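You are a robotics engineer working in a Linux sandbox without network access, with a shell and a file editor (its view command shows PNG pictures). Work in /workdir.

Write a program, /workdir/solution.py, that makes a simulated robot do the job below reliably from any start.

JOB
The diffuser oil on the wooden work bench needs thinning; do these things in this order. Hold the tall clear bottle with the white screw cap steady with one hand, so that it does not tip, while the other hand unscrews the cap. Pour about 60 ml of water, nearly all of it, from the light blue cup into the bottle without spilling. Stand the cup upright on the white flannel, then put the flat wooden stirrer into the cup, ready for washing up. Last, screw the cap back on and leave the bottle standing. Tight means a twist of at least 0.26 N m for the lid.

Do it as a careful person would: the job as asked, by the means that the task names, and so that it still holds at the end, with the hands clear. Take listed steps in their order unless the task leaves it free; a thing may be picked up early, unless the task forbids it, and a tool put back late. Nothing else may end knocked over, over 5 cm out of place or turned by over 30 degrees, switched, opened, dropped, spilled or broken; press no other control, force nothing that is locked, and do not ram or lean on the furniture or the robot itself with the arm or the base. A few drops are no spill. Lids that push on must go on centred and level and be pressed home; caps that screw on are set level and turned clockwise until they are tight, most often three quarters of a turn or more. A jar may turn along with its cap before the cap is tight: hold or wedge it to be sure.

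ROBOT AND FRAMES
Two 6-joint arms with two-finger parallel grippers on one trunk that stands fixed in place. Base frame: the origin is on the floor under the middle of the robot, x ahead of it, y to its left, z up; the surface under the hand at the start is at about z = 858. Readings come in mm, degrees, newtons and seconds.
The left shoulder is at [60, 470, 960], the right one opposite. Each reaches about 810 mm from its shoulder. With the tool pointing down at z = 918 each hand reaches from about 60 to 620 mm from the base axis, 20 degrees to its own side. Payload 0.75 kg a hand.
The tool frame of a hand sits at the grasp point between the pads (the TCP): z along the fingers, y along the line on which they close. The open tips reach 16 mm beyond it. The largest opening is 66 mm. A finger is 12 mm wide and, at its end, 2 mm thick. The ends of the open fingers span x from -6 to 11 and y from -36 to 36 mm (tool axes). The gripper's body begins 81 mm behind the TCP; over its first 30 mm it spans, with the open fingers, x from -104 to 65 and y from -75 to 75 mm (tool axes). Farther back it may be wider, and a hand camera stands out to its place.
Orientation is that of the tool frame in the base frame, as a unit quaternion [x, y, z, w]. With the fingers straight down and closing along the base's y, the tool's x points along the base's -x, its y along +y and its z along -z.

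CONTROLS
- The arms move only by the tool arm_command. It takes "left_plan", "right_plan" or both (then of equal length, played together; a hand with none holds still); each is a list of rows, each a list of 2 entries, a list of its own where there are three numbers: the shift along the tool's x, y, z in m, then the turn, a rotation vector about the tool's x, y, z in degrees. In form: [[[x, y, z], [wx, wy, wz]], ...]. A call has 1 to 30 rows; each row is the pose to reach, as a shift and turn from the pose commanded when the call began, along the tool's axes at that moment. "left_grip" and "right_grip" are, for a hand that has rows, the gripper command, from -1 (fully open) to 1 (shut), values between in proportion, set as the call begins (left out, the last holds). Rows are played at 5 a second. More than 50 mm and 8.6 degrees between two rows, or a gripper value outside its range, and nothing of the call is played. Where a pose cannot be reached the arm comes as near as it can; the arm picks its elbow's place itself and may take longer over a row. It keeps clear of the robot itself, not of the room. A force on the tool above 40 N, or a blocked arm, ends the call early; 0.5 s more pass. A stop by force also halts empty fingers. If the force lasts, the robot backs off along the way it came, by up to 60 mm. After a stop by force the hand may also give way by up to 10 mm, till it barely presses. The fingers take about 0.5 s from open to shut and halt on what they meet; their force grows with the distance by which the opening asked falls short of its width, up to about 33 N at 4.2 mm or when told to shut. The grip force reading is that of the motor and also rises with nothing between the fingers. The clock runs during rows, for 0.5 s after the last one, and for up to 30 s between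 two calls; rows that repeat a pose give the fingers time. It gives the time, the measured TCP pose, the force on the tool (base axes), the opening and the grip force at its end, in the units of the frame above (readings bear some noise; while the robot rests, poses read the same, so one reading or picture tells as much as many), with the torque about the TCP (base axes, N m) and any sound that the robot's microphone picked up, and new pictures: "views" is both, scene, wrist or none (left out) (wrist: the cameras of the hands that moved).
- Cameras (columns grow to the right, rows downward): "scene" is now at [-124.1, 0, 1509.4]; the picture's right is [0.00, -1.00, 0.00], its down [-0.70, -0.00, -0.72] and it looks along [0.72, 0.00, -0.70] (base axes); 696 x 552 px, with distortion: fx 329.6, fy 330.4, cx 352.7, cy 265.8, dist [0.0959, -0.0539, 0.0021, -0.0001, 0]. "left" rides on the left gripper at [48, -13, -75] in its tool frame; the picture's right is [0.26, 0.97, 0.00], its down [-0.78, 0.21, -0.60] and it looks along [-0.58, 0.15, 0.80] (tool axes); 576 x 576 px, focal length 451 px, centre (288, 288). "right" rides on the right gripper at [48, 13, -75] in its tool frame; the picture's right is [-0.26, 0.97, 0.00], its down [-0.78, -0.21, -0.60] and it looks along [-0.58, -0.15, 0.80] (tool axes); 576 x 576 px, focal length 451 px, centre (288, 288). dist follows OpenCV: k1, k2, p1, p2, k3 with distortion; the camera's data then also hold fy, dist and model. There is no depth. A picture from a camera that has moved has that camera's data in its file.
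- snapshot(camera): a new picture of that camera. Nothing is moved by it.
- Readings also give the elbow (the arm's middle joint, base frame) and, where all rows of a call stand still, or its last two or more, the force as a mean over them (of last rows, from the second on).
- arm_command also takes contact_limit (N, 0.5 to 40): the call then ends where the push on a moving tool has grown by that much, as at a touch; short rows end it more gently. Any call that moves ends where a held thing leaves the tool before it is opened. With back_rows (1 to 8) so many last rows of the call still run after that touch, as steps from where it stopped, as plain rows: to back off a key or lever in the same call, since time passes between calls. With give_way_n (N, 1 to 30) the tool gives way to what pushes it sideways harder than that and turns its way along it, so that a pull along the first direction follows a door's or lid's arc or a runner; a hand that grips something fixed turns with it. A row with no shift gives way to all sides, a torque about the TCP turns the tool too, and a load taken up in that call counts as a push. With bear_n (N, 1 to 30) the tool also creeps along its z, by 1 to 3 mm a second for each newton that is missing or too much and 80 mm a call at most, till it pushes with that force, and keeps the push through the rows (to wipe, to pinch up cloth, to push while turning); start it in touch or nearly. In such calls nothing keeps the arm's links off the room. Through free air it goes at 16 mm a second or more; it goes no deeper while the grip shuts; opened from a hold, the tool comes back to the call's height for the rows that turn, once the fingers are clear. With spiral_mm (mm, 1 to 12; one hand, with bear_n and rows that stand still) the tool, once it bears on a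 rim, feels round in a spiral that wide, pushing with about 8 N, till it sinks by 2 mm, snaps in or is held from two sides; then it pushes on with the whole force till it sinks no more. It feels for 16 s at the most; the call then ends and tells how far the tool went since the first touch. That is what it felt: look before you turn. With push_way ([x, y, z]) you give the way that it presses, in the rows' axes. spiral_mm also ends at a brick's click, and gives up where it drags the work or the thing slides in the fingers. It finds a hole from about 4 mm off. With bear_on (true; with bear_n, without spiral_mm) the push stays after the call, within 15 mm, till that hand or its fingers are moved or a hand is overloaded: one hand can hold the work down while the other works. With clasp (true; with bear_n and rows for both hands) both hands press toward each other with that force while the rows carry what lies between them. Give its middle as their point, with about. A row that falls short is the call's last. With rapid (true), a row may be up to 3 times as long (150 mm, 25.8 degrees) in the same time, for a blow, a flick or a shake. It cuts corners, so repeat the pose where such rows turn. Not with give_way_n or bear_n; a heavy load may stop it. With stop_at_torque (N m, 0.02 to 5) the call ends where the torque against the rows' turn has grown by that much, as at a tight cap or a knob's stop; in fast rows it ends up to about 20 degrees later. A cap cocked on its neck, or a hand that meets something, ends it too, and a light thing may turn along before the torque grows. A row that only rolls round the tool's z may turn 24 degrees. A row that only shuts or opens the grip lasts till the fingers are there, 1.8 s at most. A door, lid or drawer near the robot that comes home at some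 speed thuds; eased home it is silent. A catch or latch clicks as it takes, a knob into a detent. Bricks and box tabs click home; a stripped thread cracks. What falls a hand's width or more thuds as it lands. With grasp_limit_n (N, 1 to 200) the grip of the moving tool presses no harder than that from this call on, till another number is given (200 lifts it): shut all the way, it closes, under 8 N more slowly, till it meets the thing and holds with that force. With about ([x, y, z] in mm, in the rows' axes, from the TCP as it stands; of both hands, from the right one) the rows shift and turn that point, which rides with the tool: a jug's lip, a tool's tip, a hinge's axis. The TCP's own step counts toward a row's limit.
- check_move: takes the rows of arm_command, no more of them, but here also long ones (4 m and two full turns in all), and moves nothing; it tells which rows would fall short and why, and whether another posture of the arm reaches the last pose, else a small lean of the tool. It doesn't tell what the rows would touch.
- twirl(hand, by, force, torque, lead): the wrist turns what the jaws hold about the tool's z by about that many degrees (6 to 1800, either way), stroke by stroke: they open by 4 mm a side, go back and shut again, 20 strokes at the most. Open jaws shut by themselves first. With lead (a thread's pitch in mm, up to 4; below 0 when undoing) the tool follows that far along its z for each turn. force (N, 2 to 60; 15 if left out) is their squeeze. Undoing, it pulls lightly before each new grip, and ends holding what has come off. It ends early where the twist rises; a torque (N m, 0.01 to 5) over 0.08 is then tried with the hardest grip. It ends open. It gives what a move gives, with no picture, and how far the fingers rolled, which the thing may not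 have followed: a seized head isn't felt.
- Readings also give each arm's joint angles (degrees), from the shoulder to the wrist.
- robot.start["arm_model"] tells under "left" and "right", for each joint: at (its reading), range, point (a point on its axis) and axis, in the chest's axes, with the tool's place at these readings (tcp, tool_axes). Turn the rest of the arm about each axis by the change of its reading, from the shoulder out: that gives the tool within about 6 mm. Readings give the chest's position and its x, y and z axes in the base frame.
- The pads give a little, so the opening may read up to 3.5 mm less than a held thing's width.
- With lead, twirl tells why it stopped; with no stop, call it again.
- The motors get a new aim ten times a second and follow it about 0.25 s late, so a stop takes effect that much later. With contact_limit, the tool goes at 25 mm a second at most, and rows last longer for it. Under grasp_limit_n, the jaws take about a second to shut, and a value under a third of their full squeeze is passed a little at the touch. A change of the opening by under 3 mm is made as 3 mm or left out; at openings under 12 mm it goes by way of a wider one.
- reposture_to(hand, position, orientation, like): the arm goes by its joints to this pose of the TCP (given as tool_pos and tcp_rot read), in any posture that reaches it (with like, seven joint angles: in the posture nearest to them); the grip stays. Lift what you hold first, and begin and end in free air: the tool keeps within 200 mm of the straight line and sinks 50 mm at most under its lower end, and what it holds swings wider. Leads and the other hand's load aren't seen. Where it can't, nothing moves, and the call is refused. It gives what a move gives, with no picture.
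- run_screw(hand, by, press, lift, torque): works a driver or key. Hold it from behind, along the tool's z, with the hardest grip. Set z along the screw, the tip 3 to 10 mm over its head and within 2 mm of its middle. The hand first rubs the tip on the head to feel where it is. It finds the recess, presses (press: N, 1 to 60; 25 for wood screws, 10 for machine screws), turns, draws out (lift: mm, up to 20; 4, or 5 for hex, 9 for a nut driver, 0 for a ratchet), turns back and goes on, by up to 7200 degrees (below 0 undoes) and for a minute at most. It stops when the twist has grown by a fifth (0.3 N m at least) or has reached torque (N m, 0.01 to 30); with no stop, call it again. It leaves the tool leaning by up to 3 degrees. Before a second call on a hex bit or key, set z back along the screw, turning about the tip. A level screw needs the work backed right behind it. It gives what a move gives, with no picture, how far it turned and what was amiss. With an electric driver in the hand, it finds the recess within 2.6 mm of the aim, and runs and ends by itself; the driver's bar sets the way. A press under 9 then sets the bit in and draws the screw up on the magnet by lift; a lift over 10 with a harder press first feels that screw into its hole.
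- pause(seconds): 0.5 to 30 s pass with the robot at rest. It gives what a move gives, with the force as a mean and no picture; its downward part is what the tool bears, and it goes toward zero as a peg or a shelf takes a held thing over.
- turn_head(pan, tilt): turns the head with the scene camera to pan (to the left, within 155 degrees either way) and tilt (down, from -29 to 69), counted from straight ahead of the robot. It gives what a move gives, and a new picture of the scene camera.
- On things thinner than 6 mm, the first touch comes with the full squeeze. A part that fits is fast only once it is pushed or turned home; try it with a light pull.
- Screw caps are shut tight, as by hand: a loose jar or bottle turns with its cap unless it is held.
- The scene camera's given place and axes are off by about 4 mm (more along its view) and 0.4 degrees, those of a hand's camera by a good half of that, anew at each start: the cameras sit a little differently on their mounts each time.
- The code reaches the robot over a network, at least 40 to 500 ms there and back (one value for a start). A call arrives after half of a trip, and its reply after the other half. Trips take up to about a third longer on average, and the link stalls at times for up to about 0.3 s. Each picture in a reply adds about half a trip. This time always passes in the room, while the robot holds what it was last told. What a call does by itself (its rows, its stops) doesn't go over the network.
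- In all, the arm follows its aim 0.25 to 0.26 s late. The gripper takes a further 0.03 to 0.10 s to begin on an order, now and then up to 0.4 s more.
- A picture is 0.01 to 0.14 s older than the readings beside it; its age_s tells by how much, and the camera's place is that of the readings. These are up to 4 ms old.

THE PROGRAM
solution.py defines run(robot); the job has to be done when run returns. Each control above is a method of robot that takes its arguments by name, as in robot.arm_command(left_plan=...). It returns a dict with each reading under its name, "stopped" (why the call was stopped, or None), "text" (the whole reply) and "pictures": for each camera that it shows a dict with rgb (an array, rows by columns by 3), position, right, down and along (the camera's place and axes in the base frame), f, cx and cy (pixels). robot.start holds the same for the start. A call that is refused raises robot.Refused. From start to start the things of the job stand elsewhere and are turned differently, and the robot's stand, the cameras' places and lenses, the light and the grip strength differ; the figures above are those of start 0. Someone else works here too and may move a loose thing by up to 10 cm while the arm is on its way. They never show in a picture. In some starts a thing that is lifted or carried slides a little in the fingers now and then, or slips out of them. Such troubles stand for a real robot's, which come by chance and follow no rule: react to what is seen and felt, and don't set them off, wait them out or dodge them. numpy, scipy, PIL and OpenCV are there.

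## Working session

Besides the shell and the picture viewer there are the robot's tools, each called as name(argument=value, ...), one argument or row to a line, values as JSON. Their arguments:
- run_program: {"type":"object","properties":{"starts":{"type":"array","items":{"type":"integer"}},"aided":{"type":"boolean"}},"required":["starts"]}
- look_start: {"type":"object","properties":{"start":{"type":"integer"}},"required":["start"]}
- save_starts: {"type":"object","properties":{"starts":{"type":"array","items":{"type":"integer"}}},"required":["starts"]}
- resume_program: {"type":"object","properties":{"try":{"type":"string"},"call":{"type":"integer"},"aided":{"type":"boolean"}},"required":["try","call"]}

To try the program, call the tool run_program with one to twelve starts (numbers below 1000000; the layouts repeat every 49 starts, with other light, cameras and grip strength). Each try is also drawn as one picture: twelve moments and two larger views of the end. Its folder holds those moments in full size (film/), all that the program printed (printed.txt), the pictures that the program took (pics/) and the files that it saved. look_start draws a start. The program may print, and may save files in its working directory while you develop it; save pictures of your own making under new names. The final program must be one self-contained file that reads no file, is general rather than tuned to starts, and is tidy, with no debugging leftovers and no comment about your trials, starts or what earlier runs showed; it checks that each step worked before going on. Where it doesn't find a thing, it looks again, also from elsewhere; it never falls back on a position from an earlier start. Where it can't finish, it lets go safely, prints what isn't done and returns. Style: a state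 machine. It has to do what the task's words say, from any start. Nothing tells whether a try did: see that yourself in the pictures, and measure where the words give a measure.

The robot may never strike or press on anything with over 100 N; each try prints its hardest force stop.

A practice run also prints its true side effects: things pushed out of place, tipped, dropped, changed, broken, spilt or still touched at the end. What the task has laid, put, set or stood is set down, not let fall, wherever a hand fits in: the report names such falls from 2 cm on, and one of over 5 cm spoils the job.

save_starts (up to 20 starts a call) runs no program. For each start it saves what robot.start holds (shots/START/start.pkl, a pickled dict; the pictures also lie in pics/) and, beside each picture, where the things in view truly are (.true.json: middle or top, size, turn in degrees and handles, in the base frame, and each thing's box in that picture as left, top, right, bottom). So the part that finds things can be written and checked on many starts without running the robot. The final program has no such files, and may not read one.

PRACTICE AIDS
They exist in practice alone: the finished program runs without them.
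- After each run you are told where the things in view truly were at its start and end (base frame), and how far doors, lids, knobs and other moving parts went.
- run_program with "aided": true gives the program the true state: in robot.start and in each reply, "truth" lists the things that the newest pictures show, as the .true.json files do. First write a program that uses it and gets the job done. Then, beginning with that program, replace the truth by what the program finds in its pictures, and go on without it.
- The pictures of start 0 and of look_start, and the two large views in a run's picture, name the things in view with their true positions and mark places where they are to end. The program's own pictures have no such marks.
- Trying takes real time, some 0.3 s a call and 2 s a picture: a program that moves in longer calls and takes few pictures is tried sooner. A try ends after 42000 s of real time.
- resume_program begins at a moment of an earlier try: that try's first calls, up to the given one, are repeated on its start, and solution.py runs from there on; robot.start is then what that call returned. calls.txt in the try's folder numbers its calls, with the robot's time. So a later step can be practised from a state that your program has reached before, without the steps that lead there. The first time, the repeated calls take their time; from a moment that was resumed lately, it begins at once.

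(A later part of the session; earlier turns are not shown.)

View /workdir/m.png

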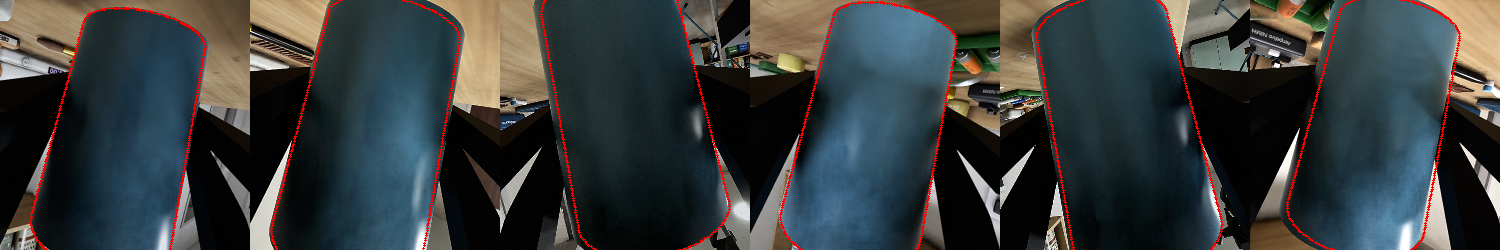

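```bash
cd /workdir/dev; ls -la; wc -l *.py; cat a_kin.py b_cam.py
```

```text
total 244
drwxr-xr-x 2 agent agent  4096 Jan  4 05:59 .
drwxr-xr-x 7 agent agent  4096 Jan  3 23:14 ..
-rw-r--r-- 1 agent agent  7644 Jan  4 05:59 a_kin.py
-rw-r--r-- 1 agent agent  9183 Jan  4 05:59 b_cam.py
-rw-r--r-- 1 agent agent 13228 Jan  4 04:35 c_see.py
-rw-r--r-- 1 agent agent  7515 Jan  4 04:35 d_move.py
-rw-r--r-- 1 agent agent  4359 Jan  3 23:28 design.py
-rw-r--r-- 1 agent agent  1786 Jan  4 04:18 devlog.py
-rw-r--r-- 1 agent agent  1972 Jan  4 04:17 dry.py
-rw-r--r-- 1 agent agent  8884 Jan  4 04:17 e_plan.py
-rw-r--r-- 1 agent agent   399 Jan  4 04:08 ed.py
-rw-r--r-- 1 agent agent  2459 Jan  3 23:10 exp1.py
-rw-r--r-- 1 agent agent  1695 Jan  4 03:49 exp10.py
-rw-r--r-- 1 agent agent   123 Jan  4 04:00 exp11.py
-rw-r--r-- 1 agent agent   102 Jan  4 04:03 exp12.py
-rw-r--r-- 1 agent agent   499 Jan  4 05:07 exp13.py
-rw-r--r-- 1 agent agent  2760 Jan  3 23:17 exp2.py
-rw-r--r-- 1 agent agent   334 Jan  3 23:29 exp3.py
-rw-r--r-- 1 agent agent  1438 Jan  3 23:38 exp4.py
-rw-r--r-- 1 agent agent  1136 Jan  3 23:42 exp5.py
-rw-r--r-- 1 agent agent  1420 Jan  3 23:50 exp6.py
-rw-r--r-- 1 agent agent   986 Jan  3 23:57 exp7.py
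-rw-r--r-- 1 agent agent  1586 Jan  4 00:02 exp8.py
-rw-r--r-- 1 agent agent  1255 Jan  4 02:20 exp9.py
-rw-r--r-- 1 agent agent 12016 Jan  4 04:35 f_hand.py
-rw-r--r-- 1 agent agent  1683 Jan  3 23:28 fit1.py
-rw-r--r-- 1 agent agent  1070 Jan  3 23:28 fit2.py
-rw-r--r-- 1 agent agent  1554 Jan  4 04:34 fits.py
-rw-r--r-- 1 agent agent  1741 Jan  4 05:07 fr.py
-rw-r--r-- 1 agent agent 13492 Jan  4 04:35 g_job.py
-rw-r--r-- 1 agent agent  2394 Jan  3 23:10 kin.py
-rw-r--r-- 1 agent agent  4147 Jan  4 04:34 lib.py
-rw-r--r-- 1 agent agent  2822 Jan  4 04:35 main.py
-rwxr-xr-x 1 agent agent    74 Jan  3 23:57 mk.sh
-rw-r--r-- 1 agent agent   651 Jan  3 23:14 mont.py
-rw-r--r-- 1 agent agent     3 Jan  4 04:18 par.txt
-rw-r--r-- 1 agent agent  5280 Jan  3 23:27 sfm.py
-rw-r--r-- 1 agent agent   818 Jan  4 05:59 slide.py
-rw-r--r-- 1 agent agent  1052 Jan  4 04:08 t.py
-rw-r--r-- 1 agent agent   601 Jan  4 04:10 t2.py
-rw-r--r-- 1 agent agent  1497 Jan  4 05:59 t3.py
-rw-r--r-- 1 agent agent   709 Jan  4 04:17 t4.py
-rw-r--r-- 1 agent agent  1356 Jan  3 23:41 test1.py
-rw-r--r-- 1 agent agent  1300 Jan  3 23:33 test_cal.py
   201 a_kin.py
   186 b_cam.py
   287 c_see.py
   148 d_move.py
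    75 design.py
    35 devlog.py
    31 dry.py
   173 e_plan.py
    11 ed.py
    50 exp1.py
    23 exp10.py
     5 exp11.py
     2 exp12.py
     6 exp13.py
    50 exp2.py
    11 exp3.py
    25 exp4.py
    18 exp5.py
    24 exp6.py
    18 exp7.py
    26 exp8.py
    17 exp9.py
   231 f_hand.py
    31 fit1.py
    25 fit2.py
    24 fits.py
    30 fr.py
   274 g_job.py
    59 kin.py
    79 lib.py
    47 main.py
    12 mont.py
    90 sfm.py
    16 slide.py
    16 t.py
    11 t2.py
    22 t3.py
    11 t4.py
    18 test1.py
    23 test_cal.py
  2441 total
import collections
import functools
import heapq
import itertools

import cv2
import numpy as np
from scipy import ndimage
from scipy.sparse.csgraph import dijkstra
from scipy.spatial.distance import cdist
from scipy.spatial.transform import Rotation as Rot

# ---------------------------------------------------------------- kinematics

HANDS = ("left", "right")
UP = np.array([0.0, 0.0, 1.0])
UPPER_ARM, FOREARM, HAND_LENGTH = 305.9, 300.0, 199.7
ELBOW_SET = np.radians(11.25)
JOINT_LOW = np.radians([-120, -98, 27, -168, 8, -170])
JOINT_HIGH = np.radians([120, 66, 160, 168, 122, 170])
READY = np.radians([0, -22, 82, 0, 112, 0])


class Trouble(Exception):
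    """A step has not worked."""


def unit(v):
    return v / np.linalg.norm(v, axis=-1, keepdims=True)


def ramp(x, low, high):
    return np.clip((x - low) / (high - low), 0, 1)


def rot_x(a):
    c, s = np.cos(a), np.sin(a)
    return np.array([[1, 0, 0], [0, c, -s], [0, s, c]])


def rot_y(a):
    c, s = np.cos(a), np.sin(a)
    return np.array([[c, 0, s], [0, 1, 0], [-s, 0, c]])


def rot_z(a):
    c, s = np.cos(a), np.sin(a)
    return np.array([[c, -s, 0], [s, c, 0], [0, 0, 1]])


def righting(axis):
    """The least rotation that makes an axis point up."""
    return rot_z(np.pi) @ cv2.Rodrigues(np.pi * unit(axis + UP))[0]


def frame(position=(0, 0, 0), rotation=np.eye(3)):
    pose = np.eye(4)
    pose[:3, :3], pose[:3, 3] = rotation, position
    return pose


def apply(pose, points):
    return np.asarray(points, float) @ pose[:3, :3].T + pose[:3, 3]


def nudged(pose, values):
    """A pose shifted (mm) and turned (degrees) in its own axes."""
    return pose @ frame(values[:3], cv2.Rodrigues(np.radians(values[3:]))[0])


def turned(pose, degrees):
    return pose @ frame(rotation=rot_z(np.radians(degrees)))


def raised(pose, height):
    return frame(UP * height) @ pose


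def backed(pose, distance):
    return pose @ frame((0, 0, -distance))


def tool_axes(heading, pitch, roll=0.0):
    """Fingers along a heading, pitched below the level and rolled (all in degrees)."""
    return rot_z(np.radians(heading)) @ rot_y(np.radians(90 + pitch)) @ rot_z(np.radians(roll))


def gap_between(a, b):
    """Distance (mm) and angle (degrees) between two poses."""
    cosine = (np.trace(a[:3, :3].T @ b[:3, :3]) - 1) / 2
    return np.linalg.norm(a[:3, 3] - b[:3, 3]), np.degrees(np.arccos(np.clip(cosine, -1, 1)))


class Arm:
    """One arm. `error` holds its joint zeros, its base shift and its camera's shift and turn.

    `thing` is what it carries, and `hold` the tool's pose in that thing's frame.
    """

    ERROR_SPREAD = np.r_[[1.2] * 3, [4.0] * 3, [8.0] * 3, [2.0] * 3, [0.25] * 3]

    def __init__(self, name, start):
        self.name = name
        self.side = 1.0 if name == "left" else -1.0
        self.shoulder = np.add(start["chest position"], start["arm_model"][name]["point"][1])
        self.error = np.zeros(15)
        self.note(start)
        self.aim = self.read.copy()
        self.goal = self.read.copy()
        self.way = np.zeros(6)
        self.trim = np.zeros(6)
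        self.thing = self.hold = self.other = None
        self.mount = np.linalg.inv(self.chain(self.read)[0]) @ camera_pose(start["pictures"][name])

    def note(self, reply):
        """Takes the readings. The joint angles are rounded, so the finer tool position refines them."""
        q = np.radians(np.delete(reply[self.name + "_joint angles"], 2))
        pose, axes, points = self.chain(q)
        levers = np.cross(axes, pose[:3, 3] - points)
        self.read = q + levers @ np.linalg.solve(levers.T @ levers + 1e4 * np.eye(3),
                                                 reply[self.name + "_tool_pos"] - pose[:3, 3])
        self.opening = reply[self.name + "_grip_width"]

    @property
    def zero(self):
        return np.radians(self.error[:6])

    @property
    def joints(self):
        return self.read + self.zero

    @property
    def pose(self):
        return self.forward(self.joints)

    def chain(self, q):
        """Tool pose, joint axes and points on these axes, for the nominal arm."""
        turn = -self.side
        waist = rot_z(turn * q[0])
        elbow = self.shoulder + (waist @ rot_y(q[1] + ELBOW_SET))[:, 2] * UPPER_ARM
        forearm = waist @ rot_y(q[1] + q[2]) @ rot_z(turn * q[3])
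        wrist = elbow + forearm[:, 2] * FOREARM
        tool = forearm @ rot_y(q[4]) @ rot_z(turn * q[5])
        axes = [turn * UP, waist[:, 1], waist[:, 1], turn * forearm[:, 2], forearm[:, 1], turn * tool[:, 2]]
        points = [self.shoulder, self.shoulder, elbow, wrist, wrist, wrist]
        return frame(wrist + tool[:, 2] * HAND_LENGTH, tool), np.array(axes), np.array(points)

    def forward(self, q):
        return frame(self.error[6:9]) @ self.chain(q)[0]

    def eye(self):
        """The camera's pose in the tool frame."""
        turn = Rot.from_rotvec(self.error[12:], degrees=True).as_matrix()
        return frame(self.mount[:3, 3] + self.error[9:12], turn @ self.mount[:3, :3])

    def posture(self, pose):
        """The joint angles that reach a pose, or None."""
        turn = -self.side
        wrist = pose[:3, 3] - pose[:3, 2] * HAND_LENGTH - self.shoulder - self.error[6:9]
        cosine = (wrist @ wrist - UPPER_ARM ** 2 - FOREARM ** 2) / (2 * UPPER_ARM * FOREARM)
        if abs(cosine) >= 1:
            return None
        bend = np.arccos(cosine)
        heading = np.arctan2(wrist[1], wrist[0])
        lean = (np.arctan2(np.hypot(wrist[0], wrist[1]), wrist[2])
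                - np.arctan2(FOREARM * np.sin(bend), UPPER_ARM + FOREARM * cosine))
        m = (rot_z(heading) @ rot_y(lean + bend)).T @ pose[:3, :3]
        q = np.array([turn * heading, lean - ELBOW_SET, bend + ELBOW_SET, turn * np.arctan2(m[1, 2], m[0, 2]),
                      np.arctan2(np.hypot(m[0, 2], m[1, 2]), m[2, 2]), turn * np.arctan2(m[2, 1], -m[2, 0])])
        return q if (q > JOINT_LOW).all() and (q < JOINT_HIGH).all() else None

    def follow(self, poses, q):
        """The joint path from q through the poses along straight lines, or None."""
        path, here = [q], self.forward(q)
        for pose in poses:
            distance, angle = gap_between(here, pose)
            steps = int(max(distance / 15, angle / 6)) + 1
            spin = cv2.Rodrigues(here[:3, :3].T @ pose[:3, :3])[0]
            for u in np.arange(1, steps + 1) / steps:
                q = self.posture(frame(here[:3, 3] * (1 - u) + pose[:3, 3] * u,
                                       here[:3, :3] @ cv2.Rodrigues(spin * u)[0]))
                if q is None or np.abs(q - path[-1]).max() > 0.6:
                    return None
                path.append(q)
            here = pose
        return path

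    def trail(self, q, way):
        """How far weight and friction keep the joints off their command, after moving in the given ways."""
        pose, axes, points = self.chain(q)
        masses = np.array([0.8, 0.7, 0.9, self.thing.mass if self.thing else 0.0])
        places = np.array([(points[1] + points[2]) / 2, (points[2] + points[3]) / 2,
                           apply(pose, (-10, 0, -120)), pose[:3, 3]])
        levers = places[None] - points[:, None]
        borne = np.arange(6)[:, None] <= np.array([1, 2, 5, 5])
        torque = (borne * (levers[..., 0] * axes[:, 1:2] - levers[..., 1] * axes[:, :1])) @ masses * 9.81e-3
        sag = np.array([0, 0.2, 0, 0, 0, 0]) + np.array([0, 0.18, 0.12, 0.5, 0.2, 0]) * torque
        friction = np.array([0.15, 0.42, 0.12, 0.12, 0.27, 0.2]) + np.array([0, 0.11, 0.045, 0, 0, 0]) * np.abs(torque)
        return np.radians(sag - friction * way)


# ---------------------------------------------------------------- cameras and their calibration

def camera_pose(picture):
    u, _, vt = np.linalg.svd(np.column_stack([picture["right"], picture["down"], picture["along"]]))
    return frame(picture["position"], u @ vt)


FINGER = np.array([[-6.5, 0, 16.5], [6.5, 0, 16.5], [-6.5, 3, 16.5], [6.5, 3, 16.5], [-14, 19, -20], [18, 19, -20],
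                   [-24, 0, -50], [26, 0, -48], [-24, 30, -50], [28, 30, -48]])


class Head:
    """The scene camera. `error` holds its shift and turn on the mount."""

    ERROR_SPREAD = np.r_[3.0, 3.0, 5.0, [0.3] * 3]

    def __init__(self):
        self.error = np.zeros(6)


class View:
    """A picture together with the place of its camera."""

    def __init__(self, picture, carrier):
        self.rgb = np.ascontiguousarray(picture["rgb"], np.uint8)
        self.focal = np.array([picture["f"], picture.get("fy", picture["f"])], float)
        self.centre = np.array([picture["cx"], picture["cy"]], float) - 0.5
        self.dist = np.array(picture.get("dist", np.zeros(5)), float)
        self.carrier = carrier
        self.on_hand = isinstance(carrier, Arm)
        self.read = carrier.read.copy() if self.on_hand else camera_pose(picture)
        self.opening = carrier.opening if self.on_hand else None
        self.place()

    def place(self):
        error = self.carrier.error
        if self.on_hand:
            self.tool = self.carrier.forward(self.read + self.carrier.zero)
            self.pose = self.tool @ self.carrier.eye()
        else:
            self.pose = nudged(self.read, error)
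        self.origin = self.pose[:3, 3]

    def project(self, points):
        """Pixels of points; those outside the lens's field land far off the picture."""
        local = (points - self.origin) @ self.pose[:3, :3]
        depth = np.maximum(local[..., 2], 1e-3)
        x, y = np.clip(local[..., 0] / depth, -9, 9), np.clip(local[..., 1] / depth, -9, 9)
        k1, k2, p1, p2, k3 = self.dist
        r2 = np.minimum(x * x + y * y, 2.0)
        radial = 1 + r2 * (k1 + r2 * (k2 + r2 * k3))
        bent = np.stack([x * radial + 2 * p1 * x * y + p2 * (r2 + 2 * x * x),
                         y * radial + 2 * p2 * x * y + p1 * (r2 + 2 * y * y)], -1)
        return bent * self.focal + self.centre

    def local_rays(self, pixels):
        scaled = ((np.asarray(pixels, float) - self.centre) / self.focal).reshape(-1, 1, 2)
        flat = cv2.undistortPoints(scaled, np.eye(3), self.dist).reshape(-1, 2)
        return unit(np.c_[flat, np.ones(len(flat))])

    def sees(self, points):
        pixels = self.project(points)
        return ((pixels > 0) & (pixels < self.rgb.shape[1::-1])).all(-1)

    def without(self, image, spheres):
        """The image with NaN wherever it shows the spheres."""
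        corners = box(*[(-0.85, 0.85)] * 3)
        for pixels in self.project(spheres[:, None, :3] + (spheres[:, None, 3:] + 3) * corners):
            if np.abs(pixels).max() < 2000:
                cv2.fillConvexPoly(image, cv2.convexHull(pixels.astype(np.int32)), np.nan)
        return image

    def black(self):
        """The large black areas, which are the robot."""
        soft = cv2.GaussianBlur(self.rgb.astype(np.float32), (0, 0), 1.5)
        dark = ((soft.max(2) < 41) & (soft[..., 1:].mean(2) < 1.3 * soft[..., 0] + 3)).astype(np.uint8)
        return cv2.morphologyEx(dark, cv2.MORPH_OPEN, np.ones((15, 15)))

    def tints(self):
        """Balanced brightness, and the logarithms of red and of blue over green; NaN on the robot."""
        hidden = self.black.copy()
        for side in (1, -1) if self.on_hand else ():
            corners = self.project(apply(self.tool, (FINGER + [0, self.opening / 2, 0]) * [1, side, 1]))
            cv2.fillConvexPoly(hidden, cv2.convexHull(corners.astype(np.int32)), 1)
        rgb = cv2.GaussianBlur(self.rgb.astype(np.float32), (0, 0), 0.6) * self.carrier.gains + 6
        rgb[cv2.dilate(hidden, np.ones((5, 5))) > 0] = np.nan
        return rgb[..., 1], np.log(rgb[..., 0] / rgb[..., 1]), np.log(rgb[..., 2] / rgb[..., 1])


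def find_features(view):
    """Rays (camera axes) and descriptors of a picture's SIFT points, leaving out the black robot."""
    robot = cv2.dilate(view.black, np.ones((15, 15)))
    sift = cv2.SIFT_create(nfeatures=2500, contrastThreshold=0.012, enable_precise_upscale=True)
    points, marks = sift.detectAndCompute(cv2.cvtColor(view.rgb, cv2.COLOR_RGB2GRAY), 1 - robot)
    if len(points) < 10:
        return None
    return view.local_rays([p.pt for p in points]), np.sqrt(marks / marks.sum(1, keepdims=True))


def match_views(views):
    """Matched features of all pairs of views: the two views' numbers and the two rays."""
    features = [find_features(view) for view in views]
    numbers, rays = [np.zeros((0, 2), int)], [np.zeros((0, 2, 3))]
    for i, j in itertools.combinations([k for k, f in enumerate(features) if f], 2):
        if np.linalg.norm(views[i].origin - views[j].origin) < 30:
            continue
        likeness = features[i][1] @ features[j][1].T
        own, mate = np.arange(len(likeness)), likeness.argmax(1)
        best, mutual = likeness[own, mate], likeness.argmax(0)[mate] == own
        likeness[own, mate] = 0
        clear = mutual & (1 - best < 0.66 * (1 - likeness.max(1)))
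        if clear.sum() < 14:
            continue
        a, b = features[i][0][own[clear]], features[j][0][mate[clear]]
        _, agree = cv2.findEssentialMat(a[:, :2] / a[:, 2:], b[:, :2] / b[:, 2:], np.eye(3),
                                        cv2.USAC_FAST, 0.995, 0.005, 400)
        if agree is not None and agree.sum() >= 13:
            agree = agree.ravel() > 0
            numbers.append(np.tile([i, j], (agree.sum(), 1)))
            rays.append(np.stack([a[agree], b[agree]], 1))
    return np.concatenate(numbers), np.concatenate(rays)


def calibrate(views, carriers):
    """Fits the errors of arms and head so that matched rays meet. Returns the points where they do."""
    numbers, rays = match_views(views)
    if len(numbers) < 600:
        raise Trouble("too few features to calibrate the arms")
    spread = np.concatenate([c.ERROR_SPREAD for c in carriers])
    firsts = np.cumsum([0] + [len(c.error) for c in carriers])
    shared, count = len(spread), len(views)
    jitter = np.concatenate([[0.4] * 3 + [0.06] * 3] * count)
    prior = 1 / np.r_[spread, jitter] ** 2
    state = np.zeros(len(prior))

    def place_all(values):
        for carrier, first in zip(carriers, firsts):
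            carrier.error = values[first:first + len(carrier.error)].copy()
        for view in views:
            view.place()
        return np.array([v.origin for v in views]), np.array([v.pose[:3, :3] for v in views])

    for scale in np.repeat([60, 20, 8, 3, 1.2, 0.7], 2) / 450:
        origins, axes = place_all(state)
        gain = np.zeros((count, 6, shared))
        for k in range(shared):
            moved, swung = place_all(state + 0.01 * (np.arange(len(state)) == k))
            spin = Rot.from_matrix(swung @ axes.transpose(0, 2, 1)).as_rotvec(degrees=True)
            gain[:, :, k] = np.c_[moved - origins, spin] / 0.01
        gain = np.c_[gain.reshape(-1, shared), np.eye(6 * count)]
        own = state[shared:].reshape(-1, 6)
        origins, axes = origins + own[:, :3], Rot.from_rotvec(own[:, 3:], degrees=True).as_matrix() @ axes

        ends, ways = origins[numbers], np.einsum("nkij,nkj->nki", axes[numbers], rays)
        miss = ray_miss(ends, ways)
        slope = np.zeros((len(miss), 2, 6))
        for end, k in itertools.product(range(2), range(3)):
            nudge = np.zeros((2, 3))
            nudge[end, k] = 1e-3
            slope[:, end, k] = (ray_miss(ends + nudge, ways) - miss) / 1e-3
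            slope[:, end, k + 3] = (ray_miss(ends, ways + np.cross(np.radians(nudge), ways)) - miss) / 1e-3
        slope[:, 1, :3] = -slope[:, 0, :3]
        weight = 1 / (1 + (miss / scale) ** 2) * (450 / 1.0) ** 2
        columns, slope = (numbers[:, :, None] * 6 + np.arange(6)).reshape(-1, 12), slope.reshape(-1, 12)
        normal, pull = np.zeros((6 * count, 6 * count)), np.zeros(6 * count)
        np.add.at(normal, (columns[:, :, None], columns[:, None]), np.einsum("n,ni,nj->nij", weight, slope, slope))
        np.add.at(pull, columns, (weight * miss)[:, None] * slope)
        state -= np.linalg.solve(gain.T @ normal @ gain + np.diag(prior), gain.T @ pull + prior * state)
    place_all(state)
    good = np.abs(miss) < 1 / 450
    if good.mean() < 0.5:
        raise Trouble("the arms' calibration does not fit the pictures")
    good &= np.sum(ways[:, 0] * ways[:, 1], 1) < np.cos(np.radians(12))
    across = np.eye(3) - ways[good, :, :, None] * ways[good, :, None, :]
    return np.linalg.solve(across.sum(1), (across @ ends[good, :, :, None]).sum(1))[..., 0]


def ray_miss(ends, ways):
    """The angle by which each pair of rays fails to meet."""
    base = ends[:, 1] - ends[:, 0] + 1e-6
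    a, b = np.cross(base, ways[:, 0]), np.cross(base, ways[:, 1])
    return np.sum(a * ways[:, 1], 1) / np.sqrt(np.sum(a * a + b * b, 1))
```

```bash
cd /workdir/dev; cat c_see.py
```

```text
# ---------------------------------------------------------------- seeing

WOOD = np.array([176.0, 138.0, 95.0])
CELL = 2.5
EDGE = np.array([1, 2, 3, 2, 0, -2, -3, -2, -1]) / 8
RIDGE = np.array([1, 2, 3, 4, 5, 4, 3, 2, 1]) / 25


def sample(image, pixels):
    """Values of an image at a table of pixels; NaN outside it."""
    return cv2.remap(image.astype(np.float32), pixels.astype(np.float32), None, cv2.INTER_LINEAR,
                     borderValue=[np.nan] * 4)


def level_grid(low, high, z, step=CELL):
    axes = np.arange(low[0], high[0], step), np.arange(low[1], high[1], step), z
    return np.stack(np.meshgrid(*axes, indexing="ij"), -1)[:, :, 0]


def mosaic(views, shade, grid):
    """The mean shade that the views show at the points of a grid; 0 where none shows them."""
    values = np.array([sample(shade(view), view.project(grid)) for view in views])
    return np.nansum(values, 0) / (np.isfinite(values).sum(0) + 0.06 * len(views))


def balance(views, bench):
    """Gives each camera the colour gains under which the bench has the colour of wood."""
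    patch = level_grid((370, -450), (560, 550), bench, 5)
    for carrier in {view.carrier for view in views}:
        colours = np.concatenate([sample(v.rgb, v.project(patch)) for v in views if v.carrier is carrier])
        colours = colours[colours.max(2) > 50]
        tint = np.median(colours / np.maximum(colours[:, 1:2], 1), 0)
        carrier.gains = (WOOD / (tint * np.median(colours[:, 1]))).astype(np.float32)


def wooden(view):
    _, red, blue = view.tints
    return ramp(np.abs(red - 0.26), 0.16, 0.11) * ramp(np.abs(blue + 0.41), 0.22, 0.16)


def pale_wood(view):
    level, red, blue = view.tints
    woody = ramp(np.abs(red - 0.2), 0.22, 0.16) * ramp(np.abs(blue + 0.34), 0.3, 0.22)
    return woody * (np.log(level / WOOD[2]) + blue)


def light_blue(view):
    _, red, blue = view.tints
    return ramp(blue - red, -0.2, 0.25) * ramp(blue, -0.2, -0.02)


def dark_blue(view):
    _, red, blue = view.tints
    bluer = cv2.morphologyEx(cv2.GaussianBlur(np.nan_to_num(blue - red / 2), (0, 0), 0.8), cv2.MORPH_TOPHAT, disc(40))
    return np.maximum(ramp(blue + red / 2, 0.02, 0.45), ramp(bluer, 0.04, 0.8))


def white(view):
    level, red, blue = view.tints
    return ramp(np.hypot(red, blue), 0.45, 0.05) * ramp(level, -20, 110)


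def matt_grey(view):
    level, red, blue = view.tints
    grain = cv2.blur(np.nan_to_num(np.abs(cv2.Laplacian(np.log(level + 20), -1, ksize=3))), (5, 5))
    return ramp(np.hypot(red, blue), 0.6, 0.1) * ramp(grain, 0.9, 0.3)


def colours(view):
    """Unlike the shades above this has three channels, and any change of them counts as an edge."""
    level, red, blue = view.tints
    return np.dstack([0.3 * np.log(level), red, blue])


def outline(view, points):
    """Samples on the outline of a convex body: weights on its points, and outward normals in the picture."""
    pixels = view.project(points)
    hull = cv2.convexHull(pixels.astype(np.float32), returnPoints=False).ravel()
    after = np.roll(hull, -1)
    edges = pixels[after] - pixels[hull]
    lengths = np.linalg.norm(edges, axis=1) + 1e-9
    ends = np.cumsum(lengths)
    marks = np.linspace(0, ends[-1], int(np.clip(ends[-1] / 4, 20, 300)), endpoint=False)
    edge = np.searchsorted(ends, marks)
    weights = np.zeros((len(marks), len(points)))
    weights[np.arange(len(marks)), hull[edge]] = (ends[edge] - marks) / lengths[edge]
    weights[np.arange(len(marks)), after[edge]] += 1 - weights.sum(1)
    return weights, edges[edge, ::-1] * [1, -1] / lengths[edge, None]


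def fit_outline(parts, views, guess, spread, reaches=(9, 6, 4, 2.5, 1.5, 1.5)):
    """Moves a thing from a guessed pose until its parts' outlines lie on the edges of their shades in all views.

    The spread is the guess's doubt along and about its axes; the reaches are how far the edge is sought, in mm.
    Returns the pose and the share of the visible outline that fits.
    """
    sights = [(view, part, shade(view), kernel) for view in views for part, shade, kernel in parts
              if view.sees(apply(guess, part)).mean() > 0.2]
    values, share = np.zeros(6), 0.0
    prior = 1 / (np.array(spread) + 1e-3)
    for reach in reaches:
        slopes, misses, fitting, visible = [np.diag(prior)], [-values * prior], 0.0, 0
        poses = [nudged(guess, values + 0.01 * e) for e in np.eye(7)[:, 1:]]
        for view, part, image, kernel in sights:
            points = apply(poses[0], part)
            weights, normals = outline(view, points)
            pixels = view.project(np.array([apply(pose, weights @ part) for pose in poses]))
            span = max(1.5, reach * view.focal[0] / np.linalg.norm(points.mean(0) - view.origin))
            steps = np.arange(-int(2 * span) - 4, int(2 * span) + 5) / 2
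            profiles = sample(image, pixels[0, :, None] + steps[:, None] * normals[:, None])
            signs = ndimage.correlate1d(profiles, kernel, axis=1)[:, 4:-4]
            if signs.ndim == 3:
                signs = 0.3 * np.tanh(np.linalg.norm(signs, axis=2) / 0.3)
            steps, seen = steps[4:-4], np.isfinite(signs[:, signs.shape[1] // 2])
            signs = np.nan_to_num(signs)
            best = (signs * (1 - 0.4 * (steps / span) ** 2)).argmax(1)
            miss, strength = steps[best], ramp(signs[np.arange(len(best)), best], 0.03, 0.15) * seen
            fitting += np.sum(strength * (np.abs(miss) < max(1.1, (0.7 if image.ndim == 2 else 0.3) * span)))
            visible += seen.sum()
            trust = np.sqrt(strength / (1 + (2.5 * miss / span) ** 2)) / 2
            slopes.append((np.sum((pixels[1:] - pixels[0]) * normals, 2) * trust).T / 0.01)
            misses.append(miss * trust)
        values = values + np.linalg.lstsq(np.concatenate(slopes), np.concatenate(misses), rcond=None)[0]
        share = fitting / max(visible, 25)
    return nudged(guess, values), share


def fit_held(thing, views, guess, spread):
    """The same for a thing in the shadow of the fingers, where its shade tells its edge only roughly."""
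    edges = [(points, colours, EDGE) for points, _, kernel in thing.parts if kernel is EDGE]
    starts = [guess] + [fit_outline(thing.held_parts, views, guess, spread, reaches)[0]
                        for reaches in ((4, 3, 2, 1.5), (12, 9, 6, 4, 2.5, 1.5))]
    fits = [fit_outline(edges, views, start, np.minimum(spread, 2), (2, 1.5, 1, 1.5)) for start in starts]
    return max(fits, key=lambda fit: fit[1] - 0.006 * sum(gap_between(fit[0], guess)))


def disc(diameter):
    return cv2.getStructuringElement(cv2.MORPH_ELLIPSE, (int(diameter / CELL) | 1,) * 2)


def search(thing, views, grid):
    """The three poses on a level grid at which a thing's marks stand out most from the wood, with their scores."""
    maps = [mosaic(views, shade, grid + UP * z) for _, shade, z in thing.marks]
    maps = [ramp(cv2.morphologyEx(image, cv2.MORPH_TOPHAT, disc(thing.width)), 0, thing.contrast) for image in maps]
    wood = mosaic(views, wooden, grid)
    scores = np.zeros((len(thing.yaws), *wood.shape), np.float32)
    for score, yaw in zip(scores, np.radians(thing.yaws)):
        for image, (shapes, _, _) in zip(maps, thing.marks):
            inside = np.zeros((111, 111), np.uint8)
            for shape in shapes:
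                corners = np.round((shape @ rot_z(yaw).T)[:, 1::-1] / CELL + 55).astype(np.int32)
                cv2.fillConvexPoly(inside, cv2.convexHull(corners), 1)
            border = cv2.dilate(inside, disc(28)) - inside
            score += (cv2.filter2D(image, -1, inside / inside.sum())
                      + cv2.filter2D(0.3 * wood - image, -1, border / border.sum())) / len(maps)
    for _ in range(3):
        k, i, j = np.unravel_index(scores.argmax(), scores.shape)
        yield turned(frame(grid[i, j]), thing.yaws[k]), scores[k, i, j]
        scores[:, np.linalg.norm(grid - grid[i, j], axis=2) < 25] = -1


def locate(thing, views, grid, height_doubt=1.0):
    """The pose of a thing that stands somewhere on a level grid, and how sure that is (0 to about 1)."""
    found = []
    for guess, score in search(thing, views, grid):
        for yaw in thing.yaw_tries:
            pose, _ = fit_outline(thing.parts, views, turned(guess, yaw), thing.spread(10, 0),
                                  np.minimum([20, 14, 9], thing.width / 6))
            pose, share = fit_outline(thing.parts, views, pose, thing.spread(10, height_doubt), (6, 4, 2.5, 1.5, 1.5))
            found.append((pose, share * max(score, 0) ** 0.5))
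    return max(found, key=lambda fit: fit[1])


# ---------------------------------------------------------------- the things of the job

def ring(radius, z, count=40, squareness=2.0):
    a = np.linspace(0, 2 * np.pi, count, endpoint=False)
    ways = np.c_[np.cos(a), np.sin(a)]
    return np.c_[radius * ways / np.linalg.norm(ways, squareness, axis=1)[:, None], np.full(count, float(z))]


def box(xs, ys, zs):
    return np.array(list(itertools.product(xs, ys, zs)), float)


def balls(*groups):
    """Spheres (x, y, z, radius) from pairs of centres and a radius."""
    return np.concatenate([np.insert(np.reshape(centres, (-1, 3)) * 1.0, 3, radius, 1) for centres, radius in groups])


def moved(pose, spheres):
    return np.c_[apply(pose, spheres[:, :3]), spheres[:, 3]]


class Thing:
    """A loose thing. Its frame lies in the middle of its foot, z up; `pose` is None unless it lies by itself.

    It is searched for at all `yaws` by its `marks`, level cuts (shapes, shade, height) that are narrower than `width`.
    Its pose is fitted by its convex `parts` (points, shade, kernel). `body` holds the spheres that it fills.
    It is taken in one of its `grips` (cost, tool pose), turned by one of its `spins`: the fingers come in from
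    `stand_off`, opened to `span`, and shut on its `girth` with the force `squeeze`.
    """

    yaws = yaw_tries = spins = [0]
    contrast, mass, squeeze, spills = 0.7, 0.0, 200, False
    pose, done = None, False

    @property
    def place(self):
        return self.pose[:3, 3]

    @property
    def spheres(self):
        return moved(self.pose, self.body)

    @property
    def held_parts(self):
        return self.parts

    def spread(self, across, up):
        return [across, across, up, 0, 0, 1.5 * across * (len(self.yaws) > 1)]


class Cap(Thing):
    name, width, spins = "cap", 70, range(0, 360, 15)
    stand_off, span, girth = 55, 56, 36
    SHAPE = np.r_[ring(19.1, 0), ring(18.3, 28.5), ring(17, 30)]
    parts, held_parts = [(SHAPE, white, EDGE)], [(SHAPE, matt_grey, EDGE)]
    marks = [([SHAPE], white, 5), ([SHAPE], white, 28)]
    body = balls((np.r_[ring(11, 8, 6), ring(11, 22, 6)], 8))
    grips = [(cost, frame(UP * 20, tool_axes(0, pitch))) for cost, pitch in ((0, 45), (0.5, 58), (1, 33))]


class Bottle(Thing):
    name, width, yaws, yaw_tries, spins = "bottle", 130, (0, 45), (0, 30, 60), range(0, 360, 10)
    stand_off, span, girth, mass, spills = 70, 66, 36, 0.25, True
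    CAP_SEAT, MOUTH, LEAD = 186.5, 213.0, 4.0
    LABEL = np.r_[ring(38.7, 22, 60, 3.3), ring(38.7, 106.5, 60, 3.3)]
    BAND = (ring(38, 108.5, 60, 3.3), dark_blue, RIDGE)
    COLLAR = np.r_[ring(19, 181), ring(19, 185)]
    body = balls((box([0], [0], [46, 75, 105]), 46), ([0, 0, 140], 30), ([0, 0, 175], 20), ([0, 0, 199], 22))
    grips = [(0, backed(frame(UP * 169, tool_axes(0, 4, 180)), 4))]
    shut = True

    @property
    def parts(self):
        top = Cap.SHAPE + UP * self.CAP_SEAT if self.shut else self.COLLAR
        return [(self.LABEL, white, EDGE), self.BAND, (top, white, EDGE)]

    @property
    def marks(self):
        return [([self.LABEL], white, 50)] + [([Cap.SHAPE], white, self.CAP_SEAT + 20)] * self.shut


class Cup(Thing):
    name, width, spins = "cup", 130, range(0, 360, 15)
    stand_off, span, girth, mass, squeeze, spills = 75, 66, 57.5, 0.08, 12, True
    RIM, HEIGHT, FLOOR = 32.7, 85.5, 4.0
    parts = [(np.r_[ring(27.3, 0), ring(RIM, HEIGHT)], light_blue, EDGE)]
    marks = [([ring(27.3 + z / 16, 0)], light_blue, z) for z in (5, 45, 82)]
    body = balls((np.concatenate([ring(19.5 + z / 16, z, 10) for z in (8, 31, 55, 78)]), 8))
    grips = [(cost, frame(UP * 35, tool_axes(0, pitch))) for cost, pitch in ((0, 32), (1.5, 44))]


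class Stirrer(Thing):
    """The paddle is at its +x end."""

    name, width, yaws, contrast = "stirrer", 32, range(0, 360, 3), 0.25
    stand_off, span, girth = 55, 40, 10.5
    TIP = (90, 0, 3)
    SHAPES = [box([-90, 50], [-6, 6], [0, 6]), box([50, 90], [-10, 10], [0, 6])]
    parts = [(shape, pale_wood, EDGE) for shape in SHAPES]
    marks = [(SHAPES, pale_wood, 5)]
    body = balls((box(range(-84, 50, 12), [0], [6]), 6), (box([58, 70, 84], [-4, 4], [6]), 6))
    grips = [(cost, frame((x, 0, 17), tool_axes(heading, pitch))) for cost, x, heading, pitch in (
        (0, -48, 0, 50), (0, -48, 0, 65), (0.5, -48, 0, 80), (3, -48, 0, 105), (3, -48, 180, 85), (4, -30, 180, 60))]


class Flannel(Thing):
    name, width, yaws = "flannel", 200, range(0, 90, 6)
    THICK = 4.0
    SHAPE = box([-79, 79], [-79, 79], [3])
    parts = [(SHAPE, white, EDGE)]
    marks = [([SHAPE], white, 4)]
    body = balls((box([-55, 0, 55], [-55, 0, 55], [-26]), 30))
```

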